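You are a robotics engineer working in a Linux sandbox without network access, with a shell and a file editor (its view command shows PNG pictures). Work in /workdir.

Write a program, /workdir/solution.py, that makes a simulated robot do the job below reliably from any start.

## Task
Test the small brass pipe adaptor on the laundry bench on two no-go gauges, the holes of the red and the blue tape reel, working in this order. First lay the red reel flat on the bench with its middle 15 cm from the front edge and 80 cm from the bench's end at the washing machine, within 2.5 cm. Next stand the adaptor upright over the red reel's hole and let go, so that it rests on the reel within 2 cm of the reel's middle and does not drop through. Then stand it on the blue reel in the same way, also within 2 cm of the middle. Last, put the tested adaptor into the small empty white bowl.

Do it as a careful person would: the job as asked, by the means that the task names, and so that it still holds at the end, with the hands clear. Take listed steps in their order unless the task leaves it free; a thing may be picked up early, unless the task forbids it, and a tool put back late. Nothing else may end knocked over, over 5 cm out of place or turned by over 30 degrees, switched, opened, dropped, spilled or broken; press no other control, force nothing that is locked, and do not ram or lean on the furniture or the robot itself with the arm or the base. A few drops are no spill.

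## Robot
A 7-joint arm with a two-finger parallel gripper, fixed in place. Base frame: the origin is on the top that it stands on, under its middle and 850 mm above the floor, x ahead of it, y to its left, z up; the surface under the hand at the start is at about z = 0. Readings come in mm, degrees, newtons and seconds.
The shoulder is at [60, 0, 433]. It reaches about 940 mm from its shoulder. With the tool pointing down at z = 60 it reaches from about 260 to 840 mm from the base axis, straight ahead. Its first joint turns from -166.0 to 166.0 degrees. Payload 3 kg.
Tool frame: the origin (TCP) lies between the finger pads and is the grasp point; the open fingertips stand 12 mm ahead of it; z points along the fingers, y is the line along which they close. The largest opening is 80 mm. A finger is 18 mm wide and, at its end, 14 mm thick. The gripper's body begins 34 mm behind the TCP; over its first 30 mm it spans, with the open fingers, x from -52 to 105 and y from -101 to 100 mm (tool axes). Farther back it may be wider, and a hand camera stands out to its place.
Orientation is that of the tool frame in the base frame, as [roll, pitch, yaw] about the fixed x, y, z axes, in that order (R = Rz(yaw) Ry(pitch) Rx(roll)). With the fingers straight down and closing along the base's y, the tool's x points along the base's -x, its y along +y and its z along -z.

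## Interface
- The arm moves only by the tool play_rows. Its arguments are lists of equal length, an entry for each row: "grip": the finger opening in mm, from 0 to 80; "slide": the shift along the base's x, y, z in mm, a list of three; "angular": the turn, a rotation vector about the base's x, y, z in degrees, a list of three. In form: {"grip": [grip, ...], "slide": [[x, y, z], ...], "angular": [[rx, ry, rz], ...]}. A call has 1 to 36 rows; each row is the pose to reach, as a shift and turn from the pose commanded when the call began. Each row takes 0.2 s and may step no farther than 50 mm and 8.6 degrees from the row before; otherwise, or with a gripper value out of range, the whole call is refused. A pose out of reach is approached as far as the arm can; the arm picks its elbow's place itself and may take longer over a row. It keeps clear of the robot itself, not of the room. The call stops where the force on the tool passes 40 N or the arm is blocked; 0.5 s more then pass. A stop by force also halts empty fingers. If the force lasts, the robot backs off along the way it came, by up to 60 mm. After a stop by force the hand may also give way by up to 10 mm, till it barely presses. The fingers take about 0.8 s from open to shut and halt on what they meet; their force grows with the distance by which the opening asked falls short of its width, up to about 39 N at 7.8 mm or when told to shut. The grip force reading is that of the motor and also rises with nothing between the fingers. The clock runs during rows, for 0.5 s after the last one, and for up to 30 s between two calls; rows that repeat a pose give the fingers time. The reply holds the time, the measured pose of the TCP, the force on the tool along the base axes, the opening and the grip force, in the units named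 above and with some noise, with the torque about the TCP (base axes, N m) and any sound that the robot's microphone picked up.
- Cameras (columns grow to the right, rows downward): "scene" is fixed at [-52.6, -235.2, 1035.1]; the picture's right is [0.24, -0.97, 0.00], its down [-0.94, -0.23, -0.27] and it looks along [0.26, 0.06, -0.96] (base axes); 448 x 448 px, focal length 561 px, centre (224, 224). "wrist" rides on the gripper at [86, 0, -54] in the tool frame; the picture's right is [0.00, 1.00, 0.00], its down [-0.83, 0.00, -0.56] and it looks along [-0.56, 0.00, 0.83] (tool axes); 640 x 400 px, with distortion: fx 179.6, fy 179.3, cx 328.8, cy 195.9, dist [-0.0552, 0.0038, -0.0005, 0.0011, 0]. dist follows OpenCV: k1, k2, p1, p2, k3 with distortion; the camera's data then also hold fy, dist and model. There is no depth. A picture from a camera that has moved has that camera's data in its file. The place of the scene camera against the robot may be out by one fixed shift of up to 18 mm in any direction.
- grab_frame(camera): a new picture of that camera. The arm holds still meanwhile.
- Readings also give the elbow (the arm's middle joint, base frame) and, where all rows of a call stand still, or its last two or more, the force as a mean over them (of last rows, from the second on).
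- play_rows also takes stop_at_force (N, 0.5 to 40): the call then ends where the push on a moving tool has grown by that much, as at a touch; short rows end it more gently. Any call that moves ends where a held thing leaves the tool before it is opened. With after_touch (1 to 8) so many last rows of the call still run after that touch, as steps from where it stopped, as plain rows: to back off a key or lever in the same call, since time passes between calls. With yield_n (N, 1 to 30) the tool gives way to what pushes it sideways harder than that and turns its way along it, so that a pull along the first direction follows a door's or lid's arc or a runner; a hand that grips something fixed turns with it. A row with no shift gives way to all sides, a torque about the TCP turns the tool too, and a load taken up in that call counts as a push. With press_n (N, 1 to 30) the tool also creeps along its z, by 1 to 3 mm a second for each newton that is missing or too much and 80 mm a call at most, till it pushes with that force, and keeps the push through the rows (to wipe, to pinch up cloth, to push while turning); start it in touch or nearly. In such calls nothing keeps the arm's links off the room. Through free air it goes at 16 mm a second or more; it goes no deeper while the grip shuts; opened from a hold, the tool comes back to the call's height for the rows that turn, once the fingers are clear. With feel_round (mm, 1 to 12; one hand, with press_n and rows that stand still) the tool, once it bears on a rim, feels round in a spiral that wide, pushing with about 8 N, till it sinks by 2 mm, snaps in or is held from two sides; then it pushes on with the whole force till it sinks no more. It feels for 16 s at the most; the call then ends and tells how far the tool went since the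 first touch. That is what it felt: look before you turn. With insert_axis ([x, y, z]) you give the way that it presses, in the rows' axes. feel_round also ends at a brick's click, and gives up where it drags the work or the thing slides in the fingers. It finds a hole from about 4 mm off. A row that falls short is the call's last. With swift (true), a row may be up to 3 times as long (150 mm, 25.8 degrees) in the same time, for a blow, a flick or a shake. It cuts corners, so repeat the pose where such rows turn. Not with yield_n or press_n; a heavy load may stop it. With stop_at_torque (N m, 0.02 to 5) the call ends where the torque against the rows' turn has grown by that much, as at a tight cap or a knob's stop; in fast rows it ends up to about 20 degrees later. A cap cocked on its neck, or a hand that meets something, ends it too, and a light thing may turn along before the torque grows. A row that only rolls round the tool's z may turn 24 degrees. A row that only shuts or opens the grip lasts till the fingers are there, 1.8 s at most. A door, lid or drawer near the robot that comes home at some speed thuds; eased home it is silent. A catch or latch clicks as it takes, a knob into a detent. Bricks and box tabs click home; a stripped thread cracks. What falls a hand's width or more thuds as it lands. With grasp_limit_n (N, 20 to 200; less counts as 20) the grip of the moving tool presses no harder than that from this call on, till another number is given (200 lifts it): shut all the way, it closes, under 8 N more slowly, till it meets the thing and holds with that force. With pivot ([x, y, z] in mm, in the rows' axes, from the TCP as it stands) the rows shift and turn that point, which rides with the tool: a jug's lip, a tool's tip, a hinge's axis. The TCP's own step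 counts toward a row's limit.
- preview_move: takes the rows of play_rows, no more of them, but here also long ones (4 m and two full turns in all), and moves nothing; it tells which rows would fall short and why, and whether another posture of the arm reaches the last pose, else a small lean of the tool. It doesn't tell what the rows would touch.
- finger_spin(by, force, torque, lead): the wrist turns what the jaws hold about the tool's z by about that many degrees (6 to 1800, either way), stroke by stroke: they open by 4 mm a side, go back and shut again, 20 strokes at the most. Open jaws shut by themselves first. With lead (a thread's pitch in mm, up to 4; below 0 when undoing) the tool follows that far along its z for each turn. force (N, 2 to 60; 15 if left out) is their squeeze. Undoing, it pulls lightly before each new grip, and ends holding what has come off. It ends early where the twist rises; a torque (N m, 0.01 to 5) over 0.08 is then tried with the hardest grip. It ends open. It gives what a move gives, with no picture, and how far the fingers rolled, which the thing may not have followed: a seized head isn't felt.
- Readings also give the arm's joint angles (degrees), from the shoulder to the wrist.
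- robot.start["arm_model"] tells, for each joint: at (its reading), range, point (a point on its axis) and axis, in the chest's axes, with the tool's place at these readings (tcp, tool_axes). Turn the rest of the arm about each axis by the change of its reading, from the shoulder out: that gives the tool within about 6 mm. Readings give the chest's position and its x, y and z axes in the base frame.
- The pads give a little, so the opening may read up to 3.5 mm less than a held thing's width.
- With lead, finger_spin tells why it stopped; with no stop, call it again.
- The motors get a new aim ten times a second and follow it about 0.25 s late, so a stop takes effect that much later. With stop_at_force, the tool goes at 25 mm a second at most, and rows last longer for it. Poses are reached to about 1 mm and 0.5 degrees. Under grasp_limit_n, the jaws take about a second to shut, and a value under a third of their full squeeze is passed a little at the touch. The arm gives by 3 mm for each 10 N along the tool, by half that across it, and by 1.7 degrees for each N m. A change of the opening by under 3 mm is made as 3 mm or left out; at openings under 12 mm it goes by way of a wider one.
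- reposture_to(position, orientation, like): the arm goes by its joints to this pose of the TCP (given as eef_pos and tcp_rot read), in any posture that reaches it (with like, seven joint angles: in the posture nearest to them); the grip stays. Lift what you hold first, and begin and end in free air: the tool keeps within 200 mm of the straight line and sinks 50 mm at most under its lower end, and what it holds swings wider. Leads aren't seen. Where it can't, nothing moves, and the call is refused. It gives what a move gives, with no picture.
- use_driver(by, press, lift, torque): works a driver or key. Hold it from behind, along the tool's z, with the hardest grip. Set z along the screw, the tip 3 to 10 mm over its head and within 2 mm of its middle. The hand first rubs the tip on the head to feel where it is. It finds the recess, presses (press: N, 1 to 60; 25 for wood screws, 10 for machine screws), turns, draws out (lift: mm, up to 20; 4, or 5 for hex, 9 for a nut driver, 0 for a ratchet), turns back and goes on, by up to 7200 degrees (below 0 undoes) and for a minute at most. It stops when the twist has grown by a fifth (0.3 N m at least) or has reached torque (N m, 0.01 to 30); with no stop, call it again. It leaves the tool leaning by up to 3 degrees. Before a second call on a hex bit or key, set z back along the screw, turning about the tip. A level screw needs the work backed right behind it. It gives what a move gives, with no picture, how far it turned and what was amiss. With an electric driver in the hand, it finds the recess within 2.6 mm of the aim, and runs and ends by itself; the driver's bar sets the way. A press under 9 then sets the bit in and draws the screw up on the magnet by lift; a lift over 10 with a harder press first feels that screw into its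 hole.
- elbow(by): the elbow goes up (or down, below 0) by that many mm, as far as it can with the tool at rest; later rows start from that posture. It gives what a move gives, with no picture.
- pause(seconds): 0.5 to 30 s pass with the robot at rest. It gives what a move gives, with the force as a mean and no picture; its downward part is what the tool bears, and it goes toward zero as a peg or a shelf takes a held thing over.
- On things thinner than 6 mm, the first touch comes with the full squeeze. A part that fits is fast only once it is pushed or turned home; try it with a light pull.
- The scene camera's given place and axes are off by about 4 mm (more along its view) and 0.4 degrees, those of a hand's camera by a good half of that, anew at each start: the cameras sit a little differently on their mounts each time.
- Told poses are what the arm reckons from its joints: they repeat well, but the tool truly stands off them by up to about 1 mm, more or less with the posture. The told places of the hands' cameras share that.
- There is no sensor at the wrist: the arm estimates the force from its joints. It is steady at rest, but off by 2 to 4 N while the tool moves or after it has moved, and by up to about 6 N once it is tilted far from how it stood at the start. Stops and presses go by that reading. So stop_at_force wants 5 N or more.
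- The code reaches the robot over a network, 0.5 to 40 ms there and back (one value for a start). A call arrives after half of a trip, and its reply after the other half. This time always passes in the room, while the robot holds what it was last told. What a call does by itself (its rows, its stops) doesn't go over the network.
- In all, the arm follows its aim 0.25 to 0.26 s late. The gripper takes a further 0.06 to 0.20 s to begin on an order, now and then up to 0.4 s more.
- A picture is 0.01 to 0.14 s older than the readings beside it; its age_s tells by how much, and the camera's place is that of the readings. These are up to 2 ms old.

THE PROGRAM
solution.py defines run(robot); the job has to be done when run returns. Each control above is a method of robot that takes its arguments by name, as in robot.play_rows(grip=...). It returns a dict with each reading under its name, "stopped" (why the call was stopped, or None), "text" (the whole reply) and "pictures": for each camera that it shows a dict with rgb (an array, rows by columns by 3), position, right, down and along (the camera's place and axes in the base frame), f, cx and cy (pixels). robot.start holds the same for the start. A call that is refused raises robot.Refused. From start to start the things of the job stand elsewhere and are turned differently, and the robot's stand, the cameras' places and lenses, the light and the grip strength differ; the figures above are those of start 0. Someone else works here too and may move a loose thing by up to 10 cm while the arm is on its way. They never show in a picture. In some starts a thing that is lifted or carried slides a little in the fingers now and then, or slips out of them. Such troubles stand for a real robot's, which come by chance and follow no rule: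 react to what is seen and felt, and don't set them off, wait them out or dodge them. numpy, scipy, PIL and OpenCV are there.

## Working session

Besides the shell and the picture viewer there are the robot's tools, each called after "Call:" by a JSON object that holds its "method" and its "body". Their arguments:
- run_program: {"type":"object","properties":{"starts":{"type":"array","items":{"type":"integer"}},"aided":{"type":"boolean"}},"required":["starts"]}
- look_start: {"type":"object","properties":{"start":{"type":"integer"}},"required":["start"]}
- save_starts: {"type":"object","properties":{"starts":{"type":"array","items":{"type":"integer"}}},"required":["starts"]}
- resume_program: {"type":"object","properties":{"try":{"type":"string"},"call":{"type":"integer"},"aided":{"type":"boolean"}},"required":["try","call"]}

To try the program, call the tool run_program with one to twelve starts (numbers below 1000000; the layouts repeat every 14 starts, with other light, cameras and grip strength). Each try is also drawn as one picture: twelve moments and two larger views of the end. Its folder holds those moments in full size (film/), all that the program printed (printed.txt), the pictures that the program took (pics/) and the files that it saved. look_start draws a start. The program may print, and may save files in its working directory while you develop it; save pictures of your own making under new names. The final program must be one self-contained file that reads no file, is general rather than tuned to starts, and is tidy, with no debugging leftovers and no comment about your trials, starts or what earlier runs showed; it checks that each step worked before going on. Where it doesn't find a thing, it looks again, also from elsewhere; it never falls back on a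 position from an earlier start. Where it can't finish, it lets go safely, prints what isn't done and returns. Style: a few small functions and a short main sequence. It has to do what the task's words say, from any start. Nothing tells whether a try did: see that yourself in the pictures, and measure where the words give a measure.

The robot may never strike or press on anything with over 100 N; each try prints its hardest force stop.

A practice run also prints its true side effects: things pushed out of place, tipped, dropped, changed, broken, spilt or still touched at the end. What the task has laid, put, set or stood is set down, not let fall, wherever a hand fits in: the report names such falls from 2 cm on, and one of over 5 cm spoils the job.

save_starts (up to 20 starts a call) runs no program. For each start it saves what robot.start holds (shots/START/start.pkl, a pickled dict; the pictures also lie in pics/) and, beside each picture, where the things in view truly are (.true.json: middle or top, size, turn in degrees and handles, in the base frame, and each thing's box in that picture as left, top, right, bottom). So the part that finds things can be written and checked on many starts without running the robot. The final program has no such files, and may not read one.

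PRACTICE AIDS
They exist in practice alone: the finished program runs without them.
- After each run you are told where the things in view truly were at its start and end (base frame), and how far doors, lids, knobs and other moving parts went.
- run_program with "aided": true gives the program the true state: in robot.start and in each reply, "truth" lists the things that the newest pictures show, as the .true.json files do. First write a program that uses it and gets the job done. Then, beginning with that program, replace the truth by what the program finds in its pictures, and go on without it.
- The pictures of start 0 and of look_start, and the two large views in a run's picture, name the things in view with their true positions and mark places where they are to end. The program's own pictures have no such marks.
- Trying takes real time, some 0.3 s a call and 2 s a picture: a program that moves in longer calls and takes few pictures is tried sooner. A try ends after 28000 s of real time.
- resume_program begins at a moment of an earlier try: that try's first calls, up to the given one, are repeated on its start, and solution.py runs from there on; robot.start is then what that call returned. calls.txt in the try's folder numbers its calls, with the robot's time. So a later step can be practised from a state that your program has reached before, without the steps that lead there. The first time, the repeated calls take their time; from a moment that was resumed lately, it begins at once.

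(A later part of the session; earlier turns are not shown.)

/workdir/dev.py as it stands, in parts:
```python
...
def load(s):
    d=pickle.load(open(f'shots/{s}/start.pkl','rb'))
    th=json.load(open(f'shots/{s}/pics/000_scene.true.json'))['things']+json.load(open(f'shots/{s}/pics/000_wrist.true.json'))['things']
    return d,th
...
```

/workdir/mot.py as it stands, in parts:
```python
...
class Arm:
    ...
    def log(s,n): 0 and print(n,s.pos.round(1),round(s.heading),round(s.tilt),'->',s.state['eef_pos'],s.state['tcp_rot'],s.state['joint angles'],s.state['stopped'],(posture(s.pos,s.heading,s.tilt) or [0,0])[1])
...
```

Call:
{"method": "run_program", "body": {"starts": [14,15,17,20,22,24,26], "aided": true}}

```text
start 14: the program crashed; ended at 19 s after 18 calls; force stops 0; side effects: none; picture: runs/009_start14/film.png
truly, at the start (base frame, mm): thread tape reel middle [366.0, -402.0, 8.0], turned -129.0 degrees; laundry bench top [442.0, -131.0, 0.0], turned -45.0 degrees; brass pipe fitting middle [387.0, -472.0, 17.0], turned -46.0 degrees; thread tape reel middle [363.0, -292.0, 8.0], turned 136.0 degrees; small bowl middle [121.0, -200.0, 33.0], turned 87.0 degrees; ultrasonic bath lid middle [345.0, 161.0, 136.0], turned to -0.0 degrees (shut 0.0, open 105.0)
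truly, at the end (base frame, mm): thread tape reel middle [366.0, -402.0, 8.0], turned -129.0 degrees; laundry bench top [442.0, -131.0, 0.0], turned -45.0 degrees; brass pipe fitting middle [387.0, -472.0, 17.0], turned -46.0 degrees; thread tape reel middle [363.0, -292.0, 8.0], turned 136.0 degrees; small bowl middle [121.0, -200.0, 33.0], turned 87.0 degrees; olive soap bar middle [573.0, -332.0, 15.0], turned -51.0 degrees; stain brush middle [491.0, -258.0, 17.0], turned -37.0 degrees; dosing cup middle [672.0, -403.0, 49.0], turned -45.0 degrees; rechargeable battery middle [421.0, -195.0, 7.0], turned -45.0 degrees; rechargeable battery middle [375.0, -128.0, 7.0], turned -45.0 degrees; finger ring middle [290.0, -78.0, 4.0], turned -45.0 degrees; capsule bowl middle [799.0, -502.0, 26.0], turned -45.0 degrees
truly, parts that move: ultrasonic bath lid turns from 0 (shut) to 105 (open) degrees: -0 at the start, -0 to -0 on the way, -0 at the end; right charger spring contact slides from 0 (shut) to 4 (open) mm: -0 at the start, -0 to -0 on the way, -0 at the end; left charger spring contact slides from 0 (shut) to 4 (open) mm: -0 at the start, -0 to -0 on the way, -0 at the end; dosing scale tare button slides from 0 (shut) to 2 (open) mm: -0 at the start, -0 to -0 on the way, -0 at the end; washing liquid dispenser pump slides from 0 (shut) to 13 (open) mm: -0 at the start, -0 to -0 on the way, -0 at the end; top mending drawer slides from 0 (shut) to 430 (open) mm: 0 at the start, 0 to 0 on the way, 0 at the end
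Traceback (most recent call last):
  File "solution.py", line 61, in run
    a.swing(SHOULDER*[1,1,0]+r*unit(az)+170*up,az+180,t);a.glide(a.pos-35*up);shot('bowl')
    ~~~~~~~^^^^^^^^^^^^^^^^^^^^^^^^^^^^^^^^^^^^^^^^^^^^^
  File "solution.py", line 26, in swing
    s.state=s.robot.reposture_to(position=pos.tolist(),orientation=tool_axes(heading,tilt).as_euler('xyz',degrees=True).tolist(),like=[float(q) for q in posture(pos,heading,tilt)[0]])
                                                                                                                                                         ~~~~~~~~~~~~~~~~~~~~~~~~~^^^
TypeError: 'NoneType' object is not subscriptable

start 15: the program ran to its end; ended at 29 s after 21 calls; force stops 0; side effects: none; picture: runs/009_start15/film.png
truly, at the start (base frame, mm): thread tape reel middle [505.0, 33.0, 8.0], turned -79.0 degrees; laundry bench top [645.0, -220.0, 0.0], turned 180.0 degrees; brass pipe fitting middle [803.0, -22.0, 17.0], turned -125.0 degrees; thread tape reel middle [600.0, -60.0, 8.0], turned 180.0 degrees; small bowl middle [942.0, 54.0, 33.0], turned 41.0 degrees; washing liquid dispenser pump middle [190.0, -440.0, 202.0], slid to -0.0 (shut 0.0, open 13.0); dosing cup middle [290.0, -190.0, 49.0], turned 180.0 degrees; washing liquid dispenser middle [190.0, -450.0, 87.0], turned 180.0 degrees; dosing scale tare button middle [315.0, -344.0, 19.0], slid to -0.0 (shut 0.0, open 2.0); dosing scale middle [370.0, -430.0, 9.0], turned 180.0 degrees; detergent capsule middle [145.0, -236.0, 14.0], turned -140.0 degrees; olive soap bar middle [410.0, -170.0, 15.0], turned 174.0 degrees; capsule bowl middle [130.0, -210.0, 26.0], turned 180.0 degrees; detergent capsule middle [145.0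, -184.0, 14.0], turned -100.0 degrees; battery charger plug middle [560.0, -578.0, 210.0], turned 180.0 degrees; detergent capsule middle [100.0, -210.0, 14.0], turned 180.0 degrees
truly, at the end (base frame, mm): thread tape reel middle [505.0, 33.0, 8.0], turned -79.0 degrees; laundry bench top [645.0, -220.0, 0.0], turned 180.0 degrees; brass pipe fitting middle [803.0, -22.0, 17.0], turned -125.0 degrees; thread tape reel middle [600.0, -60.0, 8.0], turned 180.0 degrees; small bowl middle [942.0, 54.0, 33.0], turned 41.0 degrees; finger ring middle [790.0, -150.0, 4.0], turned 180.0 degrees; bangle middle [870.0, -180.0, 4.0], turned 180.0 degrees; right arm of the reading glasses middle [1020.0, -181.0, 15.0], turned to -0.0 degrees (shut 0.0, open 92.0); reading glasses middle [1020.0, -175.0, 8.0], turned -176.0 degrees; left arm of the reading glasses middle [1020.0, -181.0, 9.0], turned to -0.0 degrees (shut 0.0, open 92.0); rechargeable battery middle [694.0, -175.0, 7.0], turned 180.0 degrees; ultrasonic start button middle [986.0, -287.0, 33.0], slid to -0.0 (shut 0.0, open 3.0); rechargeable battery middle [614.0, -160.0, 7.0], turned 180.0 degrees; ultrasonic bath lid middle [920.0, -358.0, 136.0], turned to -0.0 degrees (shut 0.0, open 105.0); ultrasonic bath middle [920.0, -360.0, 66.0], turned 180.0 degrees; hand washer crank middle [1250.0, -186.0, 118.0], turned to 0.0 degrees (shut 0.0, open 360.0)
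truly, parts that move: washing liquid dispenser pump slides from 0 (shut) to 13 (open) mm: -0 at the start, -0 to -0 on the way, -0 at the end; dosing scale tare button slides from 0 (shut) to 2 (open) mm: -0 at the start, -0 to -0 on the way, -0 at the end; ultrasonic bath lid turns from 0 (shut) to 105 (open) degrees: -0 at the start, -0 to -0 on the way, -0 at the end; right arm of the reading glasses turns from 0 (shut) to 92 (open) degrees: -0 at the start, -0 to -0 on the way, -0 at the end; left arm of the reading glasses turns from 0 (shut) to 92 (open) degrees: -0 at the start, -0 to -0 on the way, -0 at the end; left charger spring contact slides from 0 (shut) to 4 (open) mm: -0 at the start, -0 to -0 on the way, -0 at the end; right charger spring contact slides from 0 (shut) to 4 (open) mm: -0 at the start, -0 to -0 on the way, -0 at the end; ultrasonic start button slides from 0 (shut) to 3 (open) mm: -0 at the start, -0 to -0 on the way, -0 at the end

start 17: the program ran to its end; ended at 30 s after 21 calls; force stops 0; side effects: none; picture: runs/009_start17/film.png
truly, at the start (base frame, mm): thread tape reel middle [297.0, 364.0, 8.0], turned -49.0 degrees; laundry bench top [576.0, 265.0, 0.0], turned -135.0 degrees; brass pipe fitting middle [308.0, 449.0, 17.0], turned 80.0 degrees; thread tape reel middle [431.0, 347.0, 8.0], turned -135.0 degrees; small bowl middle [677.0, 628.0, 33.0], turned -12.0 degrees
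truly, at the end (base frame, mm): thread tape reel middle [297.0, 364.0, 8.0], turned -49.0 degrees; brass pipe fitting middle [308.0, 449.0, 17.0], turned 80.0 degrees; thread tape reel middle [431.0, 347.0, 8.0], turned -135.0 degrees; small bowl middle [677.0, 628.0, 33.0], turned -12.0 degrees; bangle middle [707.0, 453.0, 4.0], turned -135.0 degrees; right arm of the reading glasses middle [814.0, 559.0, 15.0], turned to -0.0 degrees (shut 0.0, open 92.0); left arm of the reading glasses middle [814.0, 558.0, 9.0], turned to -0.0 degrees (shut 0.0, open 92.0); reading glasses middle [810.0, 562.0, 8.0], turned -131.0 degrees; finger ring middle [629.0, 417.0, 4.0], turned -135.0 degrees; ultrasonic start button middle [864.0, 460.0, 33.0], slid to -0.0 (shut 0.0, open 3.0); rechargeable battery middle [579.0, 332.0, 7.0], turned -135.0 degrees; ultrasonic bath lid middle [868.0, 363.0, 136.0], turned to -0.0 degrees (shut 0.0, open 105.0); ultrasonic bath middle [870.0, 361.0, 66.0], turned -135.0 degrees; hand washer crank middle [979.0, 718.0, 118.0], turned to 0.0 degrees (shut 0.0, open 360.0)
truly, parts that move: right arm of the reading glasses turns from 0 (shut) to 92 (open) degrees: -0 at the start, -0 to -0 on the way, -0 at the end; left arm of the reading glasses turns from 0 (shut) to 92 (open) degrees: -0 at the start, -0 to -0 on the way, -0 at the end; ultrasonic bath lid turns from 0 (shut) to 105 (open) degrees: -0 at the start, -0 to -0 on the way, -0 at the end; left charger spring contact slides from 0 (shut) to 4 (open) mm: -0 at the start, -0 to -0 on the way, -0 at the end; right charger spring contact slides from 0 (shut) to 4 (open) mm: -0 at the start, -0 to -0 on the way, -0 at the end; washing liquid dispenser pump slides from 0 (shut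) to 13 (open) mm: -0 at the start, -0 to -0 on the way, -0 at the end; dosing scale tare button slides from 0 (shut) to 2 (open) mm: -0 at the start, -0 to -0 on the way, -0 at the end; ultrasonic start button slides from 0 (shut) to 3 (open) mm: -0 at the start, -0 to -0 on the way, -0 at the end

start 20: the program ran to its end; ended at 30 s after 21 calls; force stops 0; side effects: none; picture: runs/009_start20/film.png
truly, at the start (base frame, mm): thread tape reel middle [318.0, 389.0, 8.0], turned -135.0 degrees; laundry bench top [612.0, 301.0, 0.0], turned -135.0 degrees; brass pipe fitting middle [240.0, 339.0, 17.0], turned 99.0 degrees; thread tape reel middle [456.0, 366.0, 8.0], turned -144.0 degrees; small bowl middle [616.0, 587.0, 33.0], turned -18.0 degrees; stain brush middle [484.0, 251.0, 17.0], turned -127.0 degrees; rechargeable battery middle [547.0, 322.0, 7.0], turned -135.0 degrees; olive soap bar middle [410.0, 170.0, 15.0], turned -141.0 degrees; rechargeable battery middle [615.0, 368.0, 7.0], turned -135.0 degrees; finger ring middle [665.0, 453.0, 4.0], turned -135.0 degrees; dosing cup middle [339.0, 71.0, 49.0], turned -135.0 degrees; battery charger middle [672.0, 205.0, 16.0], turned -135.0 degrees
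truly, at the end (base frame, mm): thread tape reel middle [318.0, 389.0, 8.0], turned -135.0 degrees; laundry bench top [612.0, 301.0, 0.0], turned -135.0 degrees; brass pipe fitting middle [240.0, 339.0, 17.0], turned 99.0 degrees; thread tape reel middle [456.0, 366.0, 8.0], turned -144.0 degrees; small bowl middle [616.0, 587.0, 33.0], turned -18.0 degrees; finger ring middle [665.0, 453.0, 4.0], turned -135.0 degrees; bangle middle [742.0, 488.0, 4.0], turned -135.0 degrees; rechargeable battery middle [615.0, 368.0, 7.0], turned -135.0 degrees; rechargeable battery middle [547.0, 322.0, 7.0], turned -135.0 degrees; right arm of the reading glasses middle [849.0, 594.0, 15.0], turned to -0.0 degrees (shut 0.0, open 92.0); reading glasses middle [845.0, 598.0, 8.0], turned -131.0 degrees; left arm of the reading glasses middle [849.0, 594.0, 9.0], turned to -0.0 degrees (shut 0.0, open 92.0); ultrasonic start button middle [900.0, 495.0, 33.0], slid to -0.0 (shut 0.0, open 3.0); left charger spring contact middle [665.0, 246.0, 23.0], slid to -0.0 (shut 0.0, open 4.0); stain brush middle [484.0, 251.0, 17.0], turned -127.0 degrees; ultrasonic bath lid middle [903.0, 398.0, 136.0], turned to -0.0 degrees (shut 0.0, open 105.0)
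truly, parts that move: top mending drawer slides from 0 (shut) to 430 (open) mm: 0 at the start, 0 to 0 on the way, 0 at the end; right arm of the reading glasses turns from 0 (shut) to 92 (open) degrees: -0 at the start, -0 to -0 on the way, -0 at the end; left arm of the reading glasses turns from 0 (shut) to 92 (open) degrees: -0 at the start, -0 to -0 on the way, -0 at the end; left charger spring contact slides from 0 (shut) to 4 (open) mm: -0 at the start, -0 to -0 on the way, -0 at the end; right charger spring contact slides from 0 (shut) to 4 (open) mm: -0 at the start, -0 to -0 on the way, -0 at the end; washing liquid dispenser pump slides from 0 (shut) to 13 (open) mm: -0 at the start, -0 to -0 on the way, -0 at the end; dosing scale tare button slides from 0 (shut) to 2 (open) mm: -0 at the start, -0 to -0 on the way, -0 at the end; ultrasonic start button slides from 0 (shut) to 3 (open) mm: -0 at the start, -0 to -0 on the way, -0 at the end

start 22: the program ran to its end; ended at 22 s after 21 calls; force stops 0; side effects: none; picture: runs/009_start22/film.png
truly, at the start (base frame, mm): thread tape reel middle [29.0, -646.0, 8.0], turned 80.0 degrees; laundry bench top [220.0, -505.0, 0.0], turned -90.0 degrees; brass pipe fitting middle [-8.0, -562.0, 17.0], turned 33.0 degrees; thread tape reel middle [63.0, -569.0, 8.0], turned -89.0 degrees; small bowl middle [24.0, -342.0, 33.0], turned 9.0 degrees
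truly, at the end (base frame, mm): thread tape reel middle [29.0, -646.0, 8.0], turned 80.0 degrees; laundry bench top [220.0, -505.0, 0.0], turned -90.0 degrees; brass pipe fitting middle [-8.0, -562.0, 17.0], turned 33.0 degrees; thread tape reel middle [63.0, -569.0, 8.0], turned -89.0 degrees; small bowl middle [24.0, -342.0, 33.0], turned 9.0 degrees; finger ring middle [150.0, -360.0, 4.0], turned -90.0 degrees; bangle middle [180.0, -280.0, 4.0], turned -90.0 degrees; rechargeable battery middle [175.0, -456.0, 7.0], turned -90.0 degrees; right arm of the reading glasses middle [181.0, -129.0, 15.0], turned to -0.0 degrees (shut 0.0, open 92.0); reading glasses middle [175.0, -130.0, 8.0], turned -86.0 degrees; rechargeable battery middle [160.0, -536.0, 7.0], turned -90.0 degrees; ultrasonic start button middle [286.0, -164.0, 33.0], slid to -0.0 (shut 0.0, open 3.0); ultrasonic bath lid middle [357.0, -230.0, 136.0], turned to -0.0 degrees (shut 0.0, open 105.0); ultrasonic bath middle [360.0, -230.0, 66.0], turned -90.0 degrees; stain brush middle [165.0, -630.0, 17.0], turned -82.0 degrees; battery charger middle [330.0, -530.0, 16.0], turned -90.0 degrees
truly, parts that move: left charger spring contact slides from 0 (shut) to 4 (open) mm: -0 at the start, -0 to -0 on the way, -0 at the end; dosing scale tare button slides from 0 (shut) to 2 (open) mm: -0 at the start, -0 to -0 on the way, -0 at the end; right charger spring contact slides from 0 (shut) to 4 (open) mm: -0 at the start, -0 to -0 on the way, -0 at the end; ultrasonic bath lid turns from 0 (shut) to 105 (open) degrees: -0 at the start, -0 to -0 on the way, -0 at the end; right arm of the reading glasses turns from 0 (shut) to 92 (open) degrees: -0 at the start, -0 to -0 on the way, -0 at the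 end; left arm of the reading glasses turns from 0 (shut) to 92 (open) degrees: -0 at the start, -0 to -0 on the way, -0 at the end; ultrasonic start button slides from 0 (shut) to 3 (open) mm: -0 at the start, -0 to -0 on the way, -0 at the end

start 24: the program ran to its end; ended at 31 s after 21 calls; force stops 0; side effects: none; picture: runs/009_start24/film.png
truly, at the start (base frame, mm): thread tape reel middle [312.0, 356.0, 8.0], turned 38.0 degrees; laundry bench top [576.0, 265.0, 0.0], turned -135.0 degrees; brass pipe fitting middle [298.0, 239.0, 17.0], turned 118.0 degrees; thread tape reel middle [431.0, 347.0, 8.0], turned -135.0 degrees; small bowl middle [630.0, 694.0, 33.0], turned -10.0 degrees; stain brush middle [449.0, 216.0, 17.0], turned -127.0 degrees
truly, at the end (base frame, mm): laundry bench top [576.0, 265.0, 0.0], turned -135.0 degrees; brass pipe fitting middle [279.0, 180.0, 17.0], turned 122.0 degrees; thread tape reel middle [431.0, 347.0, 8.0], turned -135.0 degrees; small bowl middle [630.0, 694.0, 33.0], turned -10.0 degrees; right arm of the reading glasses middle [814.0, 559.0, 15.0], turned to -0.0 degrees (shut 0.0, open 92.0); bangle middle [707.0, 453.0, 4.0], turned -135.0 degrees; reading glasses middle [810.0, 562.0, 8.0], turned -131.0 degrees; left arm of the reading glasses middle [814.0, 558.0, 9.0], turned to -0.0 degrees (shut 0.0, open 92.0); finger ring middle [629.0, 417.0, 4.0], turned -135.0 degrees; ultrasonic start button middle [864.0, 460.0, 33.0], slid to -0.0 (shut 0.0, open 3.0); rechargeable battery middle [579.0, 332.0, 7.0], turned -135.0 degrees; ultrasonic bath lid middle [868.0, 363.0, 136.0], turned to -0.0 degrees (shut 0.0, open 105.0); rechargeable battery middle [512.0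, 286.0, 7.0], turned -135.0 degrees; ultrasonic bath middle [870.0, 361.0, 66.0], turned -135.0 degrees
truly, parts that move: right arm of the reading glasses turns from 0 (shut) to 92 (open) degrees: -0 at the start, -0 to -0 on the way, -0 at the end; left arm of the reading glasses turns from 0 (shut) to 92 (open) degrees: -0 at the start, -0 to -0 on the way, -0 at the end; ultrasonic bath lid turns from 0 (shut) to 105 (open) degrees: -0 at the start, -0 to -0 on the way, -0 at the end; left charger spring contact slides from 0 (shut) to 4 (open) mm: -0 at the start, -0 to -0 on the way, -0 at the end; right charger spring contact slides from 0 (shut) to 4 (open) mm: -0 at the start, -0 to -0 on the way, -0 at the end; washing liquid dispenser pump slides from 0 (shut) to 13 (open) mm: -0 at the start, -0 to -0 on the way, -0 at the end; dosing scale tare button slides from 0 (shut) to 2 (open) mm: -0 at the start, -0 to -0 on the way, -0 at the end; ultrasonic start button slides from 0 (shut) to 3 (open) mm: -0 at the start, -0 to -0 on the way, -0 at the end

start 26: the program ran to its end; ended at 29 s after 21 calls; force stops 0; side effects: none; picture: runs/009_start26/film.png
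truly, at the start (base frame, mm): thread tape reel middle [304.0, 389.0, 8.0], turned 173.0 degrees; laundry bench top [612.0, 301.0, 0.0], turned -135.0 degrees; brass pipe fitting middle [366.0, 313.0, 17.0], turned -98.0 degrees; thread tape reel middle [442.0, 384.0, 8.0], turned 8.0 degrees; small bowl middle [588.0, 652.0, 33.0], turned 127.0 degrees; olive soap bar middle [410.0, 170.0, 15.0], turned -141.0 degrees; stain brush middle [484.0, 251.0, 17.0], turned -127.0 degrees; dosing cup middle [339.0, 71.0, 49.0], turned -135.0 degrees; dosing scale tare button middle [466.0, -20.0, 19.0], slid to -0.0 (shut 0.0, open 2.0); rechargeable battery middle [547.0, 322.0, 7.0], turned -135.0 degrees; battery charger middle [672.0, 205.0, 16.0], turned -135.0 degrees; washing liquid dispenser pump middle [446.0, -177.0, 202.0], slid to -0.0 (shut 0.0, open 13.0); dosing scale middle [566.0, -42.0, 9.0], turned -135.0 degrees; rechargeable battery middle [615.0, 368.0, 7.0], turned -135.0 degrees; battery charger plug middle [805.0, -13.0, 210.0], turned -135.0 degrees; detergent capsule middle [232.0, -28.0, 14.0], turned -55.0 degrees
truly, at the end (base frame, mm): thread tape reel middle [304.0, 389.0, 8.0], turned 173.0 degrees; laundry bench top [612.0, 301.0, 0.0], turned -135.0 degrees; brass pipe fitting middle [366.0, 313.0, 17.0], turned -98.0 degrees; thread tape reel middle [442.0, 384.0, 8.0], turned 8.0 degrees; small bowl middle [588.0, 652.0, 33.0], turned 127.0 degrees; finger ring middle [665.0, 453.0, 4.0], turned -135.0 degrees; bangle middle [742.0, 488.0, 4.0], turned -135.0 degrees; rechargeable battery middle [615.0, 368.0, 7.0], turned -135.0 degrees; right arm of the reading glasses middle [849.0, 594.0, 15.0], turned to -0.0 degrees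 (shut 0.0, open 92.0); reading glasses middle [845.0, 598.0, 8.0], turned -131.0 degrees; left arm of the reading glasses middle [849.0, 594.0, 9.0], turned to -0.0 degrees (shut 0.0, open 92.0); rechargeable battery middle [547.0, 322.0, 7.0], turned -135.0 degrees; ultrasonic start button middle [900.0, 495.0, 33.0], slid to -0.0 (shut 0.0, open 3.0); stain brush middle [484.0, 251.0, 17.0], turned -127.0 degrees; left charger spring contact middle [665.0, 246.0, 23.0], slid to -0.0 (shut 0.0, open 4.0); ultrasonic bath lid middle [903.0, 398.0, 136.0], turned to -0.0 degrees (shut 0.0, open 105.0)
truly, parts that move: dosing scale tare button slides from 0 (shut) to 2 (open) mm: -0 at the start, -0 to -0 on the way, -0 at the end; washing liquid dispenser pump slides from 0 (shut) to 13 (open) mm: -0 at the start, -0 to -0 on the way, -0 at the end; right arm of the reading glasses turns from 0 (shut) to 92 (open) degrees: -0 at the start, -0 to -0 on the way, -0 at the end; left charger spring contact slides from 0 (shut) to 4 (open) mm: -0 at the start, -0 to -0 on the way, -0 at the end; right charger spring contact slides from 0 (shut) to 4 (open) mm: -0 at the start, -0 to -0 on the way, -0 at the end; left arm of the reading glasses turns from 0 (shut) to 92 (open) degrees: -0 at the start, -0 to -0 on the way, -0 at the end; ultrasonic start button slides from 0 (shut) to 3 (open) mm: -0 at the start, -0 to -0 on the way, -0 at the end; ultrasonic bath lid turns from 0 (shut) to 105 (open) degrees: -0 at the start, -0 to -0 on the way, -0 at the end
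```

```bash
cd /workdir; cat > per.py <<'E'
import cv2
import numpy as np
from scipy.optimize import least_squares
from scipy.spatial.transform import Rotation

UP = np.array([0.0, 0.0, 1.0])
REEL_HEIGHT, REEL_RADIUS = 15.0, 27.0
RIM_HEIGHT, RIM_RADIUS = 64.0, 67.0
HALF_ADAPTOR = 17.0
REEL_RINGS = [(REEL_RADIUS, -7.5), (REEL_RADIUS, 7.5)]
ADAPTOR_RINGS = [(10.5, -17.0), (14.6, -4.0), (14.6, 4.0), (10.5, 17.0)]
CIRCLE = np.array([[np.cos(a), np.sin(a)] for a in np.radians(np.arange(0, 360, 15))])
FINGER_ROW = 243


def unit(bearing):
    return np.array([np.cos(np.radians(bearing)), np.sin(np.radians(bearing)), 0.0])


def bearing_of(vector):
    return np.degrees(np.arctan2(vector[1], vector[0]))


def apart(a, b):
    return np.hypot(a[0] - b[0], a[1] - b[1])


def project(pic, points):
    """Pixel (column, row) of points of the base frame."""
    offset = points - pic["position"]
    depth = np.maximum(offset @ pic["along"], 1.0)
    x, y = offset @ pic["right"] / depth, offset @ pic["down"] / depth
    k1, k2, p1, p2, k3 = pic.get("dist", np.zeros(5))
    r2 = x * x + y * y
    gain = 1 + r2 * (k1 + r2 * (k2 + r2 * k3))
    u = x * gain + 2 * p1 * x * y + p2 * (r2 + 2 * x * x)
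    v = y * gain + 2 * p2 * x * y + p1 * (r2 + 2 * y * y)
    return np.stack([pic["f"] * u + pic["cx"] - 0.5, pic.get("fy", pic["f"]) * v + pic["cy"] - 0.5], -1)


def unproject(pic, pixel, height):
    """The point at this height that is seen at the pixel."""
    lens = np.array([[pic["f"], 0, pic["cx"]], [0, pic.get("fy", pic["f"]), pic["cy"]], [0, 0, 1]])
    x, y = cv2.undistortPoints(np.array([[pixel]]) + 0.5, lens, np.array(pic.get("dist", np.zeros(5))))[0, 0]
    ray = np.array([x, y, 1.0]) @ [pic["right"], pic["down"], pic["along"]]
    return pic["position"] + ray * (height - pic["position"][2]) / min(ray[2], -1e-3)


def level_grid(origin, bearing, xs, ys):
    """Points on a level plane: columns run along the bearing, rows to its left."""
    return origin + xs[None, :, None] * unit(bearing) + ys[:, None, None] * unit(bearing + 90)


def sample(pic, grid, last_row=FINGER_ROW):
    """Logarithm of the colours at a grid of points; NaN where the picture doesn't show them."""
    colours = np.log(pic["rgb"].astype(np.float32) + 6)
    if "dist" in pic:
        colours[last_row:] = np.nan
    pixels = np.clip(project(pic, grid), -9, 9999).astype(np.float32)
    return cv2.remap(colours, pixels, None, cv2.INTER_LINEAR, borderValue=[np.nan] * 3)


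def tints(log_colours, pic, near):
    """How much redder and bluer the colours are than the bench round a point."""
    span = np.arange(-150, 151, 10.0)
    bench = sample(pic, level_grid(near * [1, 1, 0], 0, span, span), 320).reshape(-1, 3)
    bench = bench[np.isfinite(bench[:, 0])]
    if len(bench) < 50:
        bench = np.log(pic["rgb"][:FINGER_ROW].reshape(-1, 3) + 6.0)
    excess = log_colours - log_colours[..., 1:2] - np.median(bench - bench[:, 1:2], 0)
    return excess[..., 0], excess[..., 2]


def outlines(pic, name, near):
    """Outlines of the patches that have a thing's colour, as their extents in the CIRCLE directions."""
    red, blue = tints(np.log(cv2.GaussianBlur(pic["rgb"].astype(np.float32), (0, 0), 0.6) + 6), pic, near)
    mask = {"red reel": (red > 0.27) & (blue > -0.12),
            "blue reel": (blue > 0.3) & (red < -0.12),
            "adaptor": (blue < -0.29) & (red > 0.04)}[name]
    mask = cv2.morphologyEx(mask.astype(np.uint8), cv2.MORPH_CLOSE, np.ones((3, 3), np.uint8))
    contours = cv2.findContours(mask, cv2.RETR_EXTERNAL, cv2.CHAIN_APPROX_NONE)[0]
    return [(c[:, 0] @ CIRCLE.T).max(0) + 0.5 for c in contours if cv2.contourArea(c) >= 12]


def middle_of(outline):
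    return 2 * outline @ CIRCLE / len(CIRCLE)


def mismatch(pic, outline, rings, centre, axis):
    """By how many mm an outline exceeds that of a round body, direction by direction."""
    side = np.cross(axis, [0.53, 0.6, 0.6])
    side /= np.linalg.norm(side)
    disc = CIRCLE @ [side, np.cross(axis, side)]
    points = centre + np.concatenate([radius * disc + level * axis for radius, level in rings])
    scale = (centre - pic["position"]) @ pic["along"] / pic["f"]
    return (outline - (project(pic, points) @ CIRCLE.T).max(0)) * scale


def fit_upright(pic, outline, rings, height):
    """Centre of an upright body with this outline and centre height, and the misfit in mm."""
    guess = unproject(pic, middle_of(outline), height)
    fit = least_squares(lambda xy: mismatch(pic, outline, rings, np.r_[xy, height], UP), guess[:2], loss="soft_l1")
    return np.r_[fit.x, height], np.abs(fit.fun).mean()


def candidates(pic, name, near, radius):
    rings, height = (ADAPTOR_RINGS, HALF_ADAPTOR) if name == "adaptor" else (REEL_RINGS, REEL_HEIGHT / 2)
    found = []
    for outline in outlines(pic, name, near):
        if apart(unproject(pic, middle_of(outline), height), near) < radius:
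            found.append((*fit_upright(pic, outline, rings, height), outline))
    return sorted(found, key=lambda f: f[1])


def fit_adaptor(views):
    """Centre and axis of the adaptor from its outlines in two pictures, and the misfit in mm."""
    def axis_of(p):
        return Rotation.from_rotvec([p[3], p[4], 0]).apply(UP)

    def errors(p):
        return np.concatenate([mismatch(pic, outline, ADAPTOR_RINGS, p[:3], axis_of(p)) for pic, outline in views])

    guess = unproject(views[0][0], middle_of(views[0][1]), 22.0)
    leans = [np.zeros(3)] + [1.4 * unit(bearing) for bearing in (0, 45, 90, 135)]
    fits = [least_squares(errors, np.r_[guess, lean[:2]], loss="soft_l1", x_scale=[1, 1, 1, .05, .05]) for lean in leans]
    best = min(fits, key=lambda fit: fit.cost)
    axis = axis_of(best.x)
    return best.x[:3], axis * np.copysign(1, axis[2]), np.abs(best.fun).mean()


def spot_bowl(pic, near, radius):
    """Centre of the best bright ring of the rim's size, or None."""
    span = np.arange(-radius - 72, radius + 73, 2.0)
    grid = level_grid(np.r_[near[:2], RIM_HEIGHT], 0, span, span)
    slope = np.nan_to_num(np.gradient(cv2.GaussianBlur(sample(pic, grid, 320)[..., 2], (0, 0), 1.0)))
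    slope /= np.hypot(*slope) + 0.015
    y, x = np.mgrid[-72:73:2.0, -72:73:2.0]
    r = np.hypot(x, y) + 1e-6
    ring = np.exp(-((r - RIM_RADIUS) / 2) ** 2) - 0.4 * np.exp(-((r - RIM_RADIUS + 9) / 2) ** 2)
    ring /= np.abs(ring).sum()
    score = -sum(cv2.filter2D(s, -1, ring * d / r) for s, d in zip(slope, (y, x)))[36:-36, 36:-36]
    row, column = np.unravel_index(score.argmax(), score.shape)
    rest=score.copy();rest[max(0,row-15):row+15,max(0,column-15):column+15]=0
    return grid[row + 36, column + 36], score.max(), rest.max()


def front_edge(pics, inside, bearings):
    """The straight step down in brightness that all pictures show at the bench's height."""
    outward, along = np.arange(10, 400, 2.0), np.arange(-450, 451, 10.0)
    kernel = np.array([[1, 1, 1, 1, -1, -1, -1, -1]], np.float32) / 4
    best = []
    for bearing in bearings:
        grid = level_grid(inside * [1, 1, 0], bearing, outward, along)
        steps = [cv2.filter2D(sample(pic, grid)[..., 1], -1, kernel) for pic in pics]
        score = np.min([np.nansum(np.clip(s, -0.06, 0.06), 0) / (np.isfinite(s).sum(0) + 15) for s in steps], 0)
        best.append((score.max(), bearing, outward[score.argmax()] - 1))
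    return sorted(best)[::-1]
E
cat > t3.py <<'E'
from per import *
import pickle,glob,time
np.set_printoptions(precision=1,suppress=True,linewidth=220)
for f in sorted(glob.glob('runs/009*/S.pkl')):
    S={n:(p,T) for n,p,T in pickle.load(open(f,'rb'))}
    T=S['scene'][1];g=lambda T,n:[np.array(t['centre'],float) for t in T if n in t['name']]
    b=[t for t in T if t['name']=='laundry bench'][0];c=np.array(b['top']);yaw=b['yaw']
    red,blue=g(T,'reel')[:2];m=(red+blue)/2;bowl=g(T,'small bowl')[0]
    print(f)
    t0=time.time();r=front_edge([S['A1'][0],S['A2'][0]],m,np.arange(0,360,1.5))
    w=lambda a:(a+180)%360-180
    rival=[x for x in r if abs(w(x[1]-r[0][1]))>8][0]
    r2=front_edge([S['A1'][0],S['A2'][0]],m,r[0][1]+np.arange(-2,2,.1))[0]
    print('  edge %.3f rival %.3f'%(r[0][0],rival[0]),'dyaw %.1f'%w(r2[1]-yaw+90),'y %.1f'%((m+r2[2]*unit(r2[1])-c)@unit(yaw+90)),'t %.1f'%(time.time()-t0))
    for n in ('scene','A1','A2','B','red','blue','fit','bowl'):
        p,TT=S[n];o=''
        fit=(g(TT,'fitting') or g(T,'fitting'))[0]
        for name,t in (('red reel',red),('blue reel',blue),('adaptor',fit)):
            cs=candidates(p,name,m,500)
            o+=' | '+name[:3]+' '+' '.join(f'{"*" if apart(x[0],t)<25 else ""}{apart(x[0],t):.0f}/{x[1]:.1f}' for x in cs[:3])
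        bb=spot_bowl(p,m,500);print('  ',n,o,'| bowl %.0f %.2f %.2f'%(apart(bb[0],bowl),bb[1],bb[2]))
    fit=g(S['fit2'][1],'fitting')[0]
    v=[(S[n][0],candidates(S[n][0],'adaptor',fit,40)) for n in ('fit','fit2')]
    if all(x[1] for x in v):
        ce,ax,e=fit_adaptor([(p,cs[0][2]) for p,cs in v]);print('   2view',ce-fit,'lean %.1f'%np.degrees(np.arccos(ax[2])),'%.2f'%e)
E
python3 t3.py
```

```text
runs/009_start15/S.pkl
  edge 0.035 rival 0.026 dyaw 0.2 y -367.5 t 1.2
   scene  | red *7/1.6 | blu *10/0.8 | ada *11/1.1 663/60.4 661/69.6 | bowl 633 0.32 0.31
   A1  | red *4/1.5 | blu *3/0.7 | ada *3/2.0 | bowl 4 0.29 0.28
   A2  | red  | blu *5/0.9 386/6.5 | ada *3/1.3 148/6.6 176/7.5 | bowl 8 0.32 0.24
   B  | red *5/6.8 | blu  | ada 652/54.5 613/65.6 | bowl 686 0.26 0.25
   red  | red *3/1.0 | blu *5/0.5 | ada *5/2.0 159/8.0 137/9.5 | bowl 464 0.23 0.21
   blue  | red *4/0.6 | blu *2/0.7 | ada 676/10.0 659/10.5 596/30.0 | bowl 612 0.23 0.23
   fit  | red *6/0.6 | blu *4/0.4 318/22.3 | ada *2/0.4 172/10.3 | bowl 11 0.29 0.25
   bowl  | red 504/22.1 | blu  | ada *2/0.7 169/8.3 | bowl 279 0.25 0.24
   2view [1.4 1.8 1.1] lean 4.2 0.36
runs/009_start17/S.pkl
  edge 0.038 rival 0.027 dyaw 0.5 y -370.9 t 0.7
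   scene  | red *5/1.5 | blu *6/0.5 | ada *3/1.6 539/51.2 | bowl 5 0.35 0.34
   A1  | red *3/1.1 | blu *2/0.4 | ada *2/2.1 | bowl 7 0.31 0.28
   A2  | red 442/22.7 | blu *4/0.5 393/6.0 | ada *4/0.8 359/6.4 397/7.4 | bowl 9 0.30 0.23
   B  | red *6/0.7 | blu  | ada 458/11.1 512/55.3 | bowl 730 0.27 0.27
   red  | red *2/0.5 | blu *2/0.2 | ada *3/1.3 | bowl 397 0.24 0.22
   blue  | red *3/0.4 | blu *4/0.3 | ada *4/1.5 498/2.6 426/7.4 | bowl 588 0.25 0.22
   fit  | red *3/0.4 | blu *5/0.3 | ada *3/1.0 398/7.1 384/10.2 | bowl 581 0.32 0.32
   bowl  | red  | blu 379/19.9 395/20.2 | ada 412/6.2 408/6.5 | bowl 189 0.27 0.22
   2view [ 2.5 -0.1 -1.6] lean 5.6 0.43
runs/009_start20/S.pkl
  edge 0.038 rival 0.026 dyaw -0.8 y -372.2 t 0.7
   scene  | red *4/1.6 | blu *3/0.7 | ada *3/0.9 249/6.6 291/10.6 | bowl 8 0.35 0.27
   A1  | red *1/0.9 | blu *1/0.4 | ada *2/0.9 | bowl 427 0.28 0.28
   A2  | red 49/20.7 | blu *0/0.4 398/6.2 | ada 487/6.8 523/7.5 | bowl 7 0.33 0.21
   B  | red *1/1.5 | blu  | ada *1/1.7 260/38.4 368/55.1 | bowl 791 0.29 0.28
   red  | red *0/0.4 | blu *1/0.2 | ada *1/0.6 | bowl 414 0.24 0.23
   blue  | red *1/0.4 | blu *1/0.3 | ada *3/2.3 354/3.6 236/44.3 | bowl 494 0.23 0.22
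   fit  | red *1/0.8 | blu 33/13.2 | ada *1/0.9 364/15.9 194/52.6 | bowl 502 0.28 0.27
   bowl  | red *3/0.4 513/23.5 | blu *3/0.7 385/5.2 392/22.6 | ada *7/3.1 271/7.9 533/9.9 | bowl 170 0.25 0.22
   2view [-0.5 -1.2 -1.2] lean 6.6 0.40
runs/009_start22/S.pkl
  edge 0.037 rival 0.033 dyaw -0.3 y -369.0 t 0.7
   scene  | red *17/1.1 360/20.2 | blu *16/0.5 | ada *16/0.7 464/6.6 | bowl 8 0.34 0.25
   A1  | red *1/1.4 | blu *1/0.8 | ada *0/0.7 466/42.4 395/74.7 | bowl 503 0.27 0.26
   A2  | red *2/1.2 | blu  | ada 554/1.9 462/33.4 394/74.2 | bowl 728 0.25 0.24
   B  | red *1/1.4 | blu *13/9.0 | ada 468/52.5 398/82.2 | bowl 391 0.26 0.23
   red  | red *1/0.7 | blu *2/0.7 | ada *1/0.5 461/22.5 352/52.8 | bowl 422 0.29 0.28
   blue  | red *2/1.0 | blu *1/0.5 | ada *2/0.6 298/7.8 320/8.2 | bowl 8 0.35 0.22
   fit  | red *1/1.0 | blu *1/0.6 462/5.9 | ada *2/0.6 308/6.4 | bowl 8 0.32 0.25
   bowl  | red 509/22.5 | blu  | ada 319/9.2 | bowl 99 0.26 0.25
   2view [-1.4 -0.1  0.5] lean 4.7 0.35
runs/009_start24/S.pkl
  edge 0.028 rival 0.026 dyaw 0.2 y -370.8 t 0.7
   scene  | red *7/1.3 | blu *5/0.8 418/51.3 | ada *7/1.2 276/4.6 378/62.9 | bowl 658 0.35 0.28
   A1  | red *2/1.3 | blu *2/0.5 | ada *2/0.9 | bowl 5 0.30 0.27
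   A2  | red 48/22.3 | blu *2/0.7 387/6.2 | ada  | bowl 5 0.30 0.23
   B  | red *1/1.0 | blu  | ada *0/1.9 274/12.3 305/55.5 | bowl 722 0.26 0.24
   red  | red *1/0.9 | blu *3/0.4 | ada *2/0.5 | bowl 413 0.21 0.21
   blue  | red *4/0.6 | blu *1/0.5 | ada *3/1.9 320/4.8 277/6.6 | bowl 641 0.27 0.25
   fit  | red *2/0.5 | blu  | ada *1/0.7 248/9.3 251/10.1 | bowl 670 0.21 0.20
   bowl  | red  | blu  | ada 516/7.5 509/7.9 | bowl 194 0.27 0.22
runs/009_start26/S.pkl
  edge 0.040 rival 0.029 dyaw -1.1 y -372.4 t 0.6
   scene  | red *13/1.0 | blu *13/0.6 | ada *14/1.7 357/2.9 334/28.7 | bowl 11 0.48 0.36
   A1  | red *1/1.0 | blu *1/0.5 | ada *1/1.1 | bowl 7 0.32 0.28
   A2  | red 471/24.0 461/24.9 | blu *1/0.4 426/7.0 | ada 135/14.0 145/15.4 | bowl 5 0.30 0.24
   B  | red *1/0.7 | blu  | ada *2/0.9 316/38.2 350/55.2 | bowl 665 0.29 0.26
   red  | red *1/0.3 | blu *1/0.4 | ada *1/0.9 | bowl 331 0.25 0.25
   blue  | red *1/0.4 | blu *2/0.3 | ada *1/1.7 346/5.9 143/7.2 | bowl 550 0.27 0.21
   fit  | red *1/0.4 | blu *1/0.5 | ada *2/0.9 346/20.1 275/48.8 | bowl 521 0.26 0.24
   bowl  | red *1/0.8 536/22.7 | blu *1/1.1 407/5.5 | ada *1/6.0 422/7.9 150/10.3 | bowl 5 0.25 0.25
   2view [-1.  -2.1 -1.7] lean 5.9 0.39
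```

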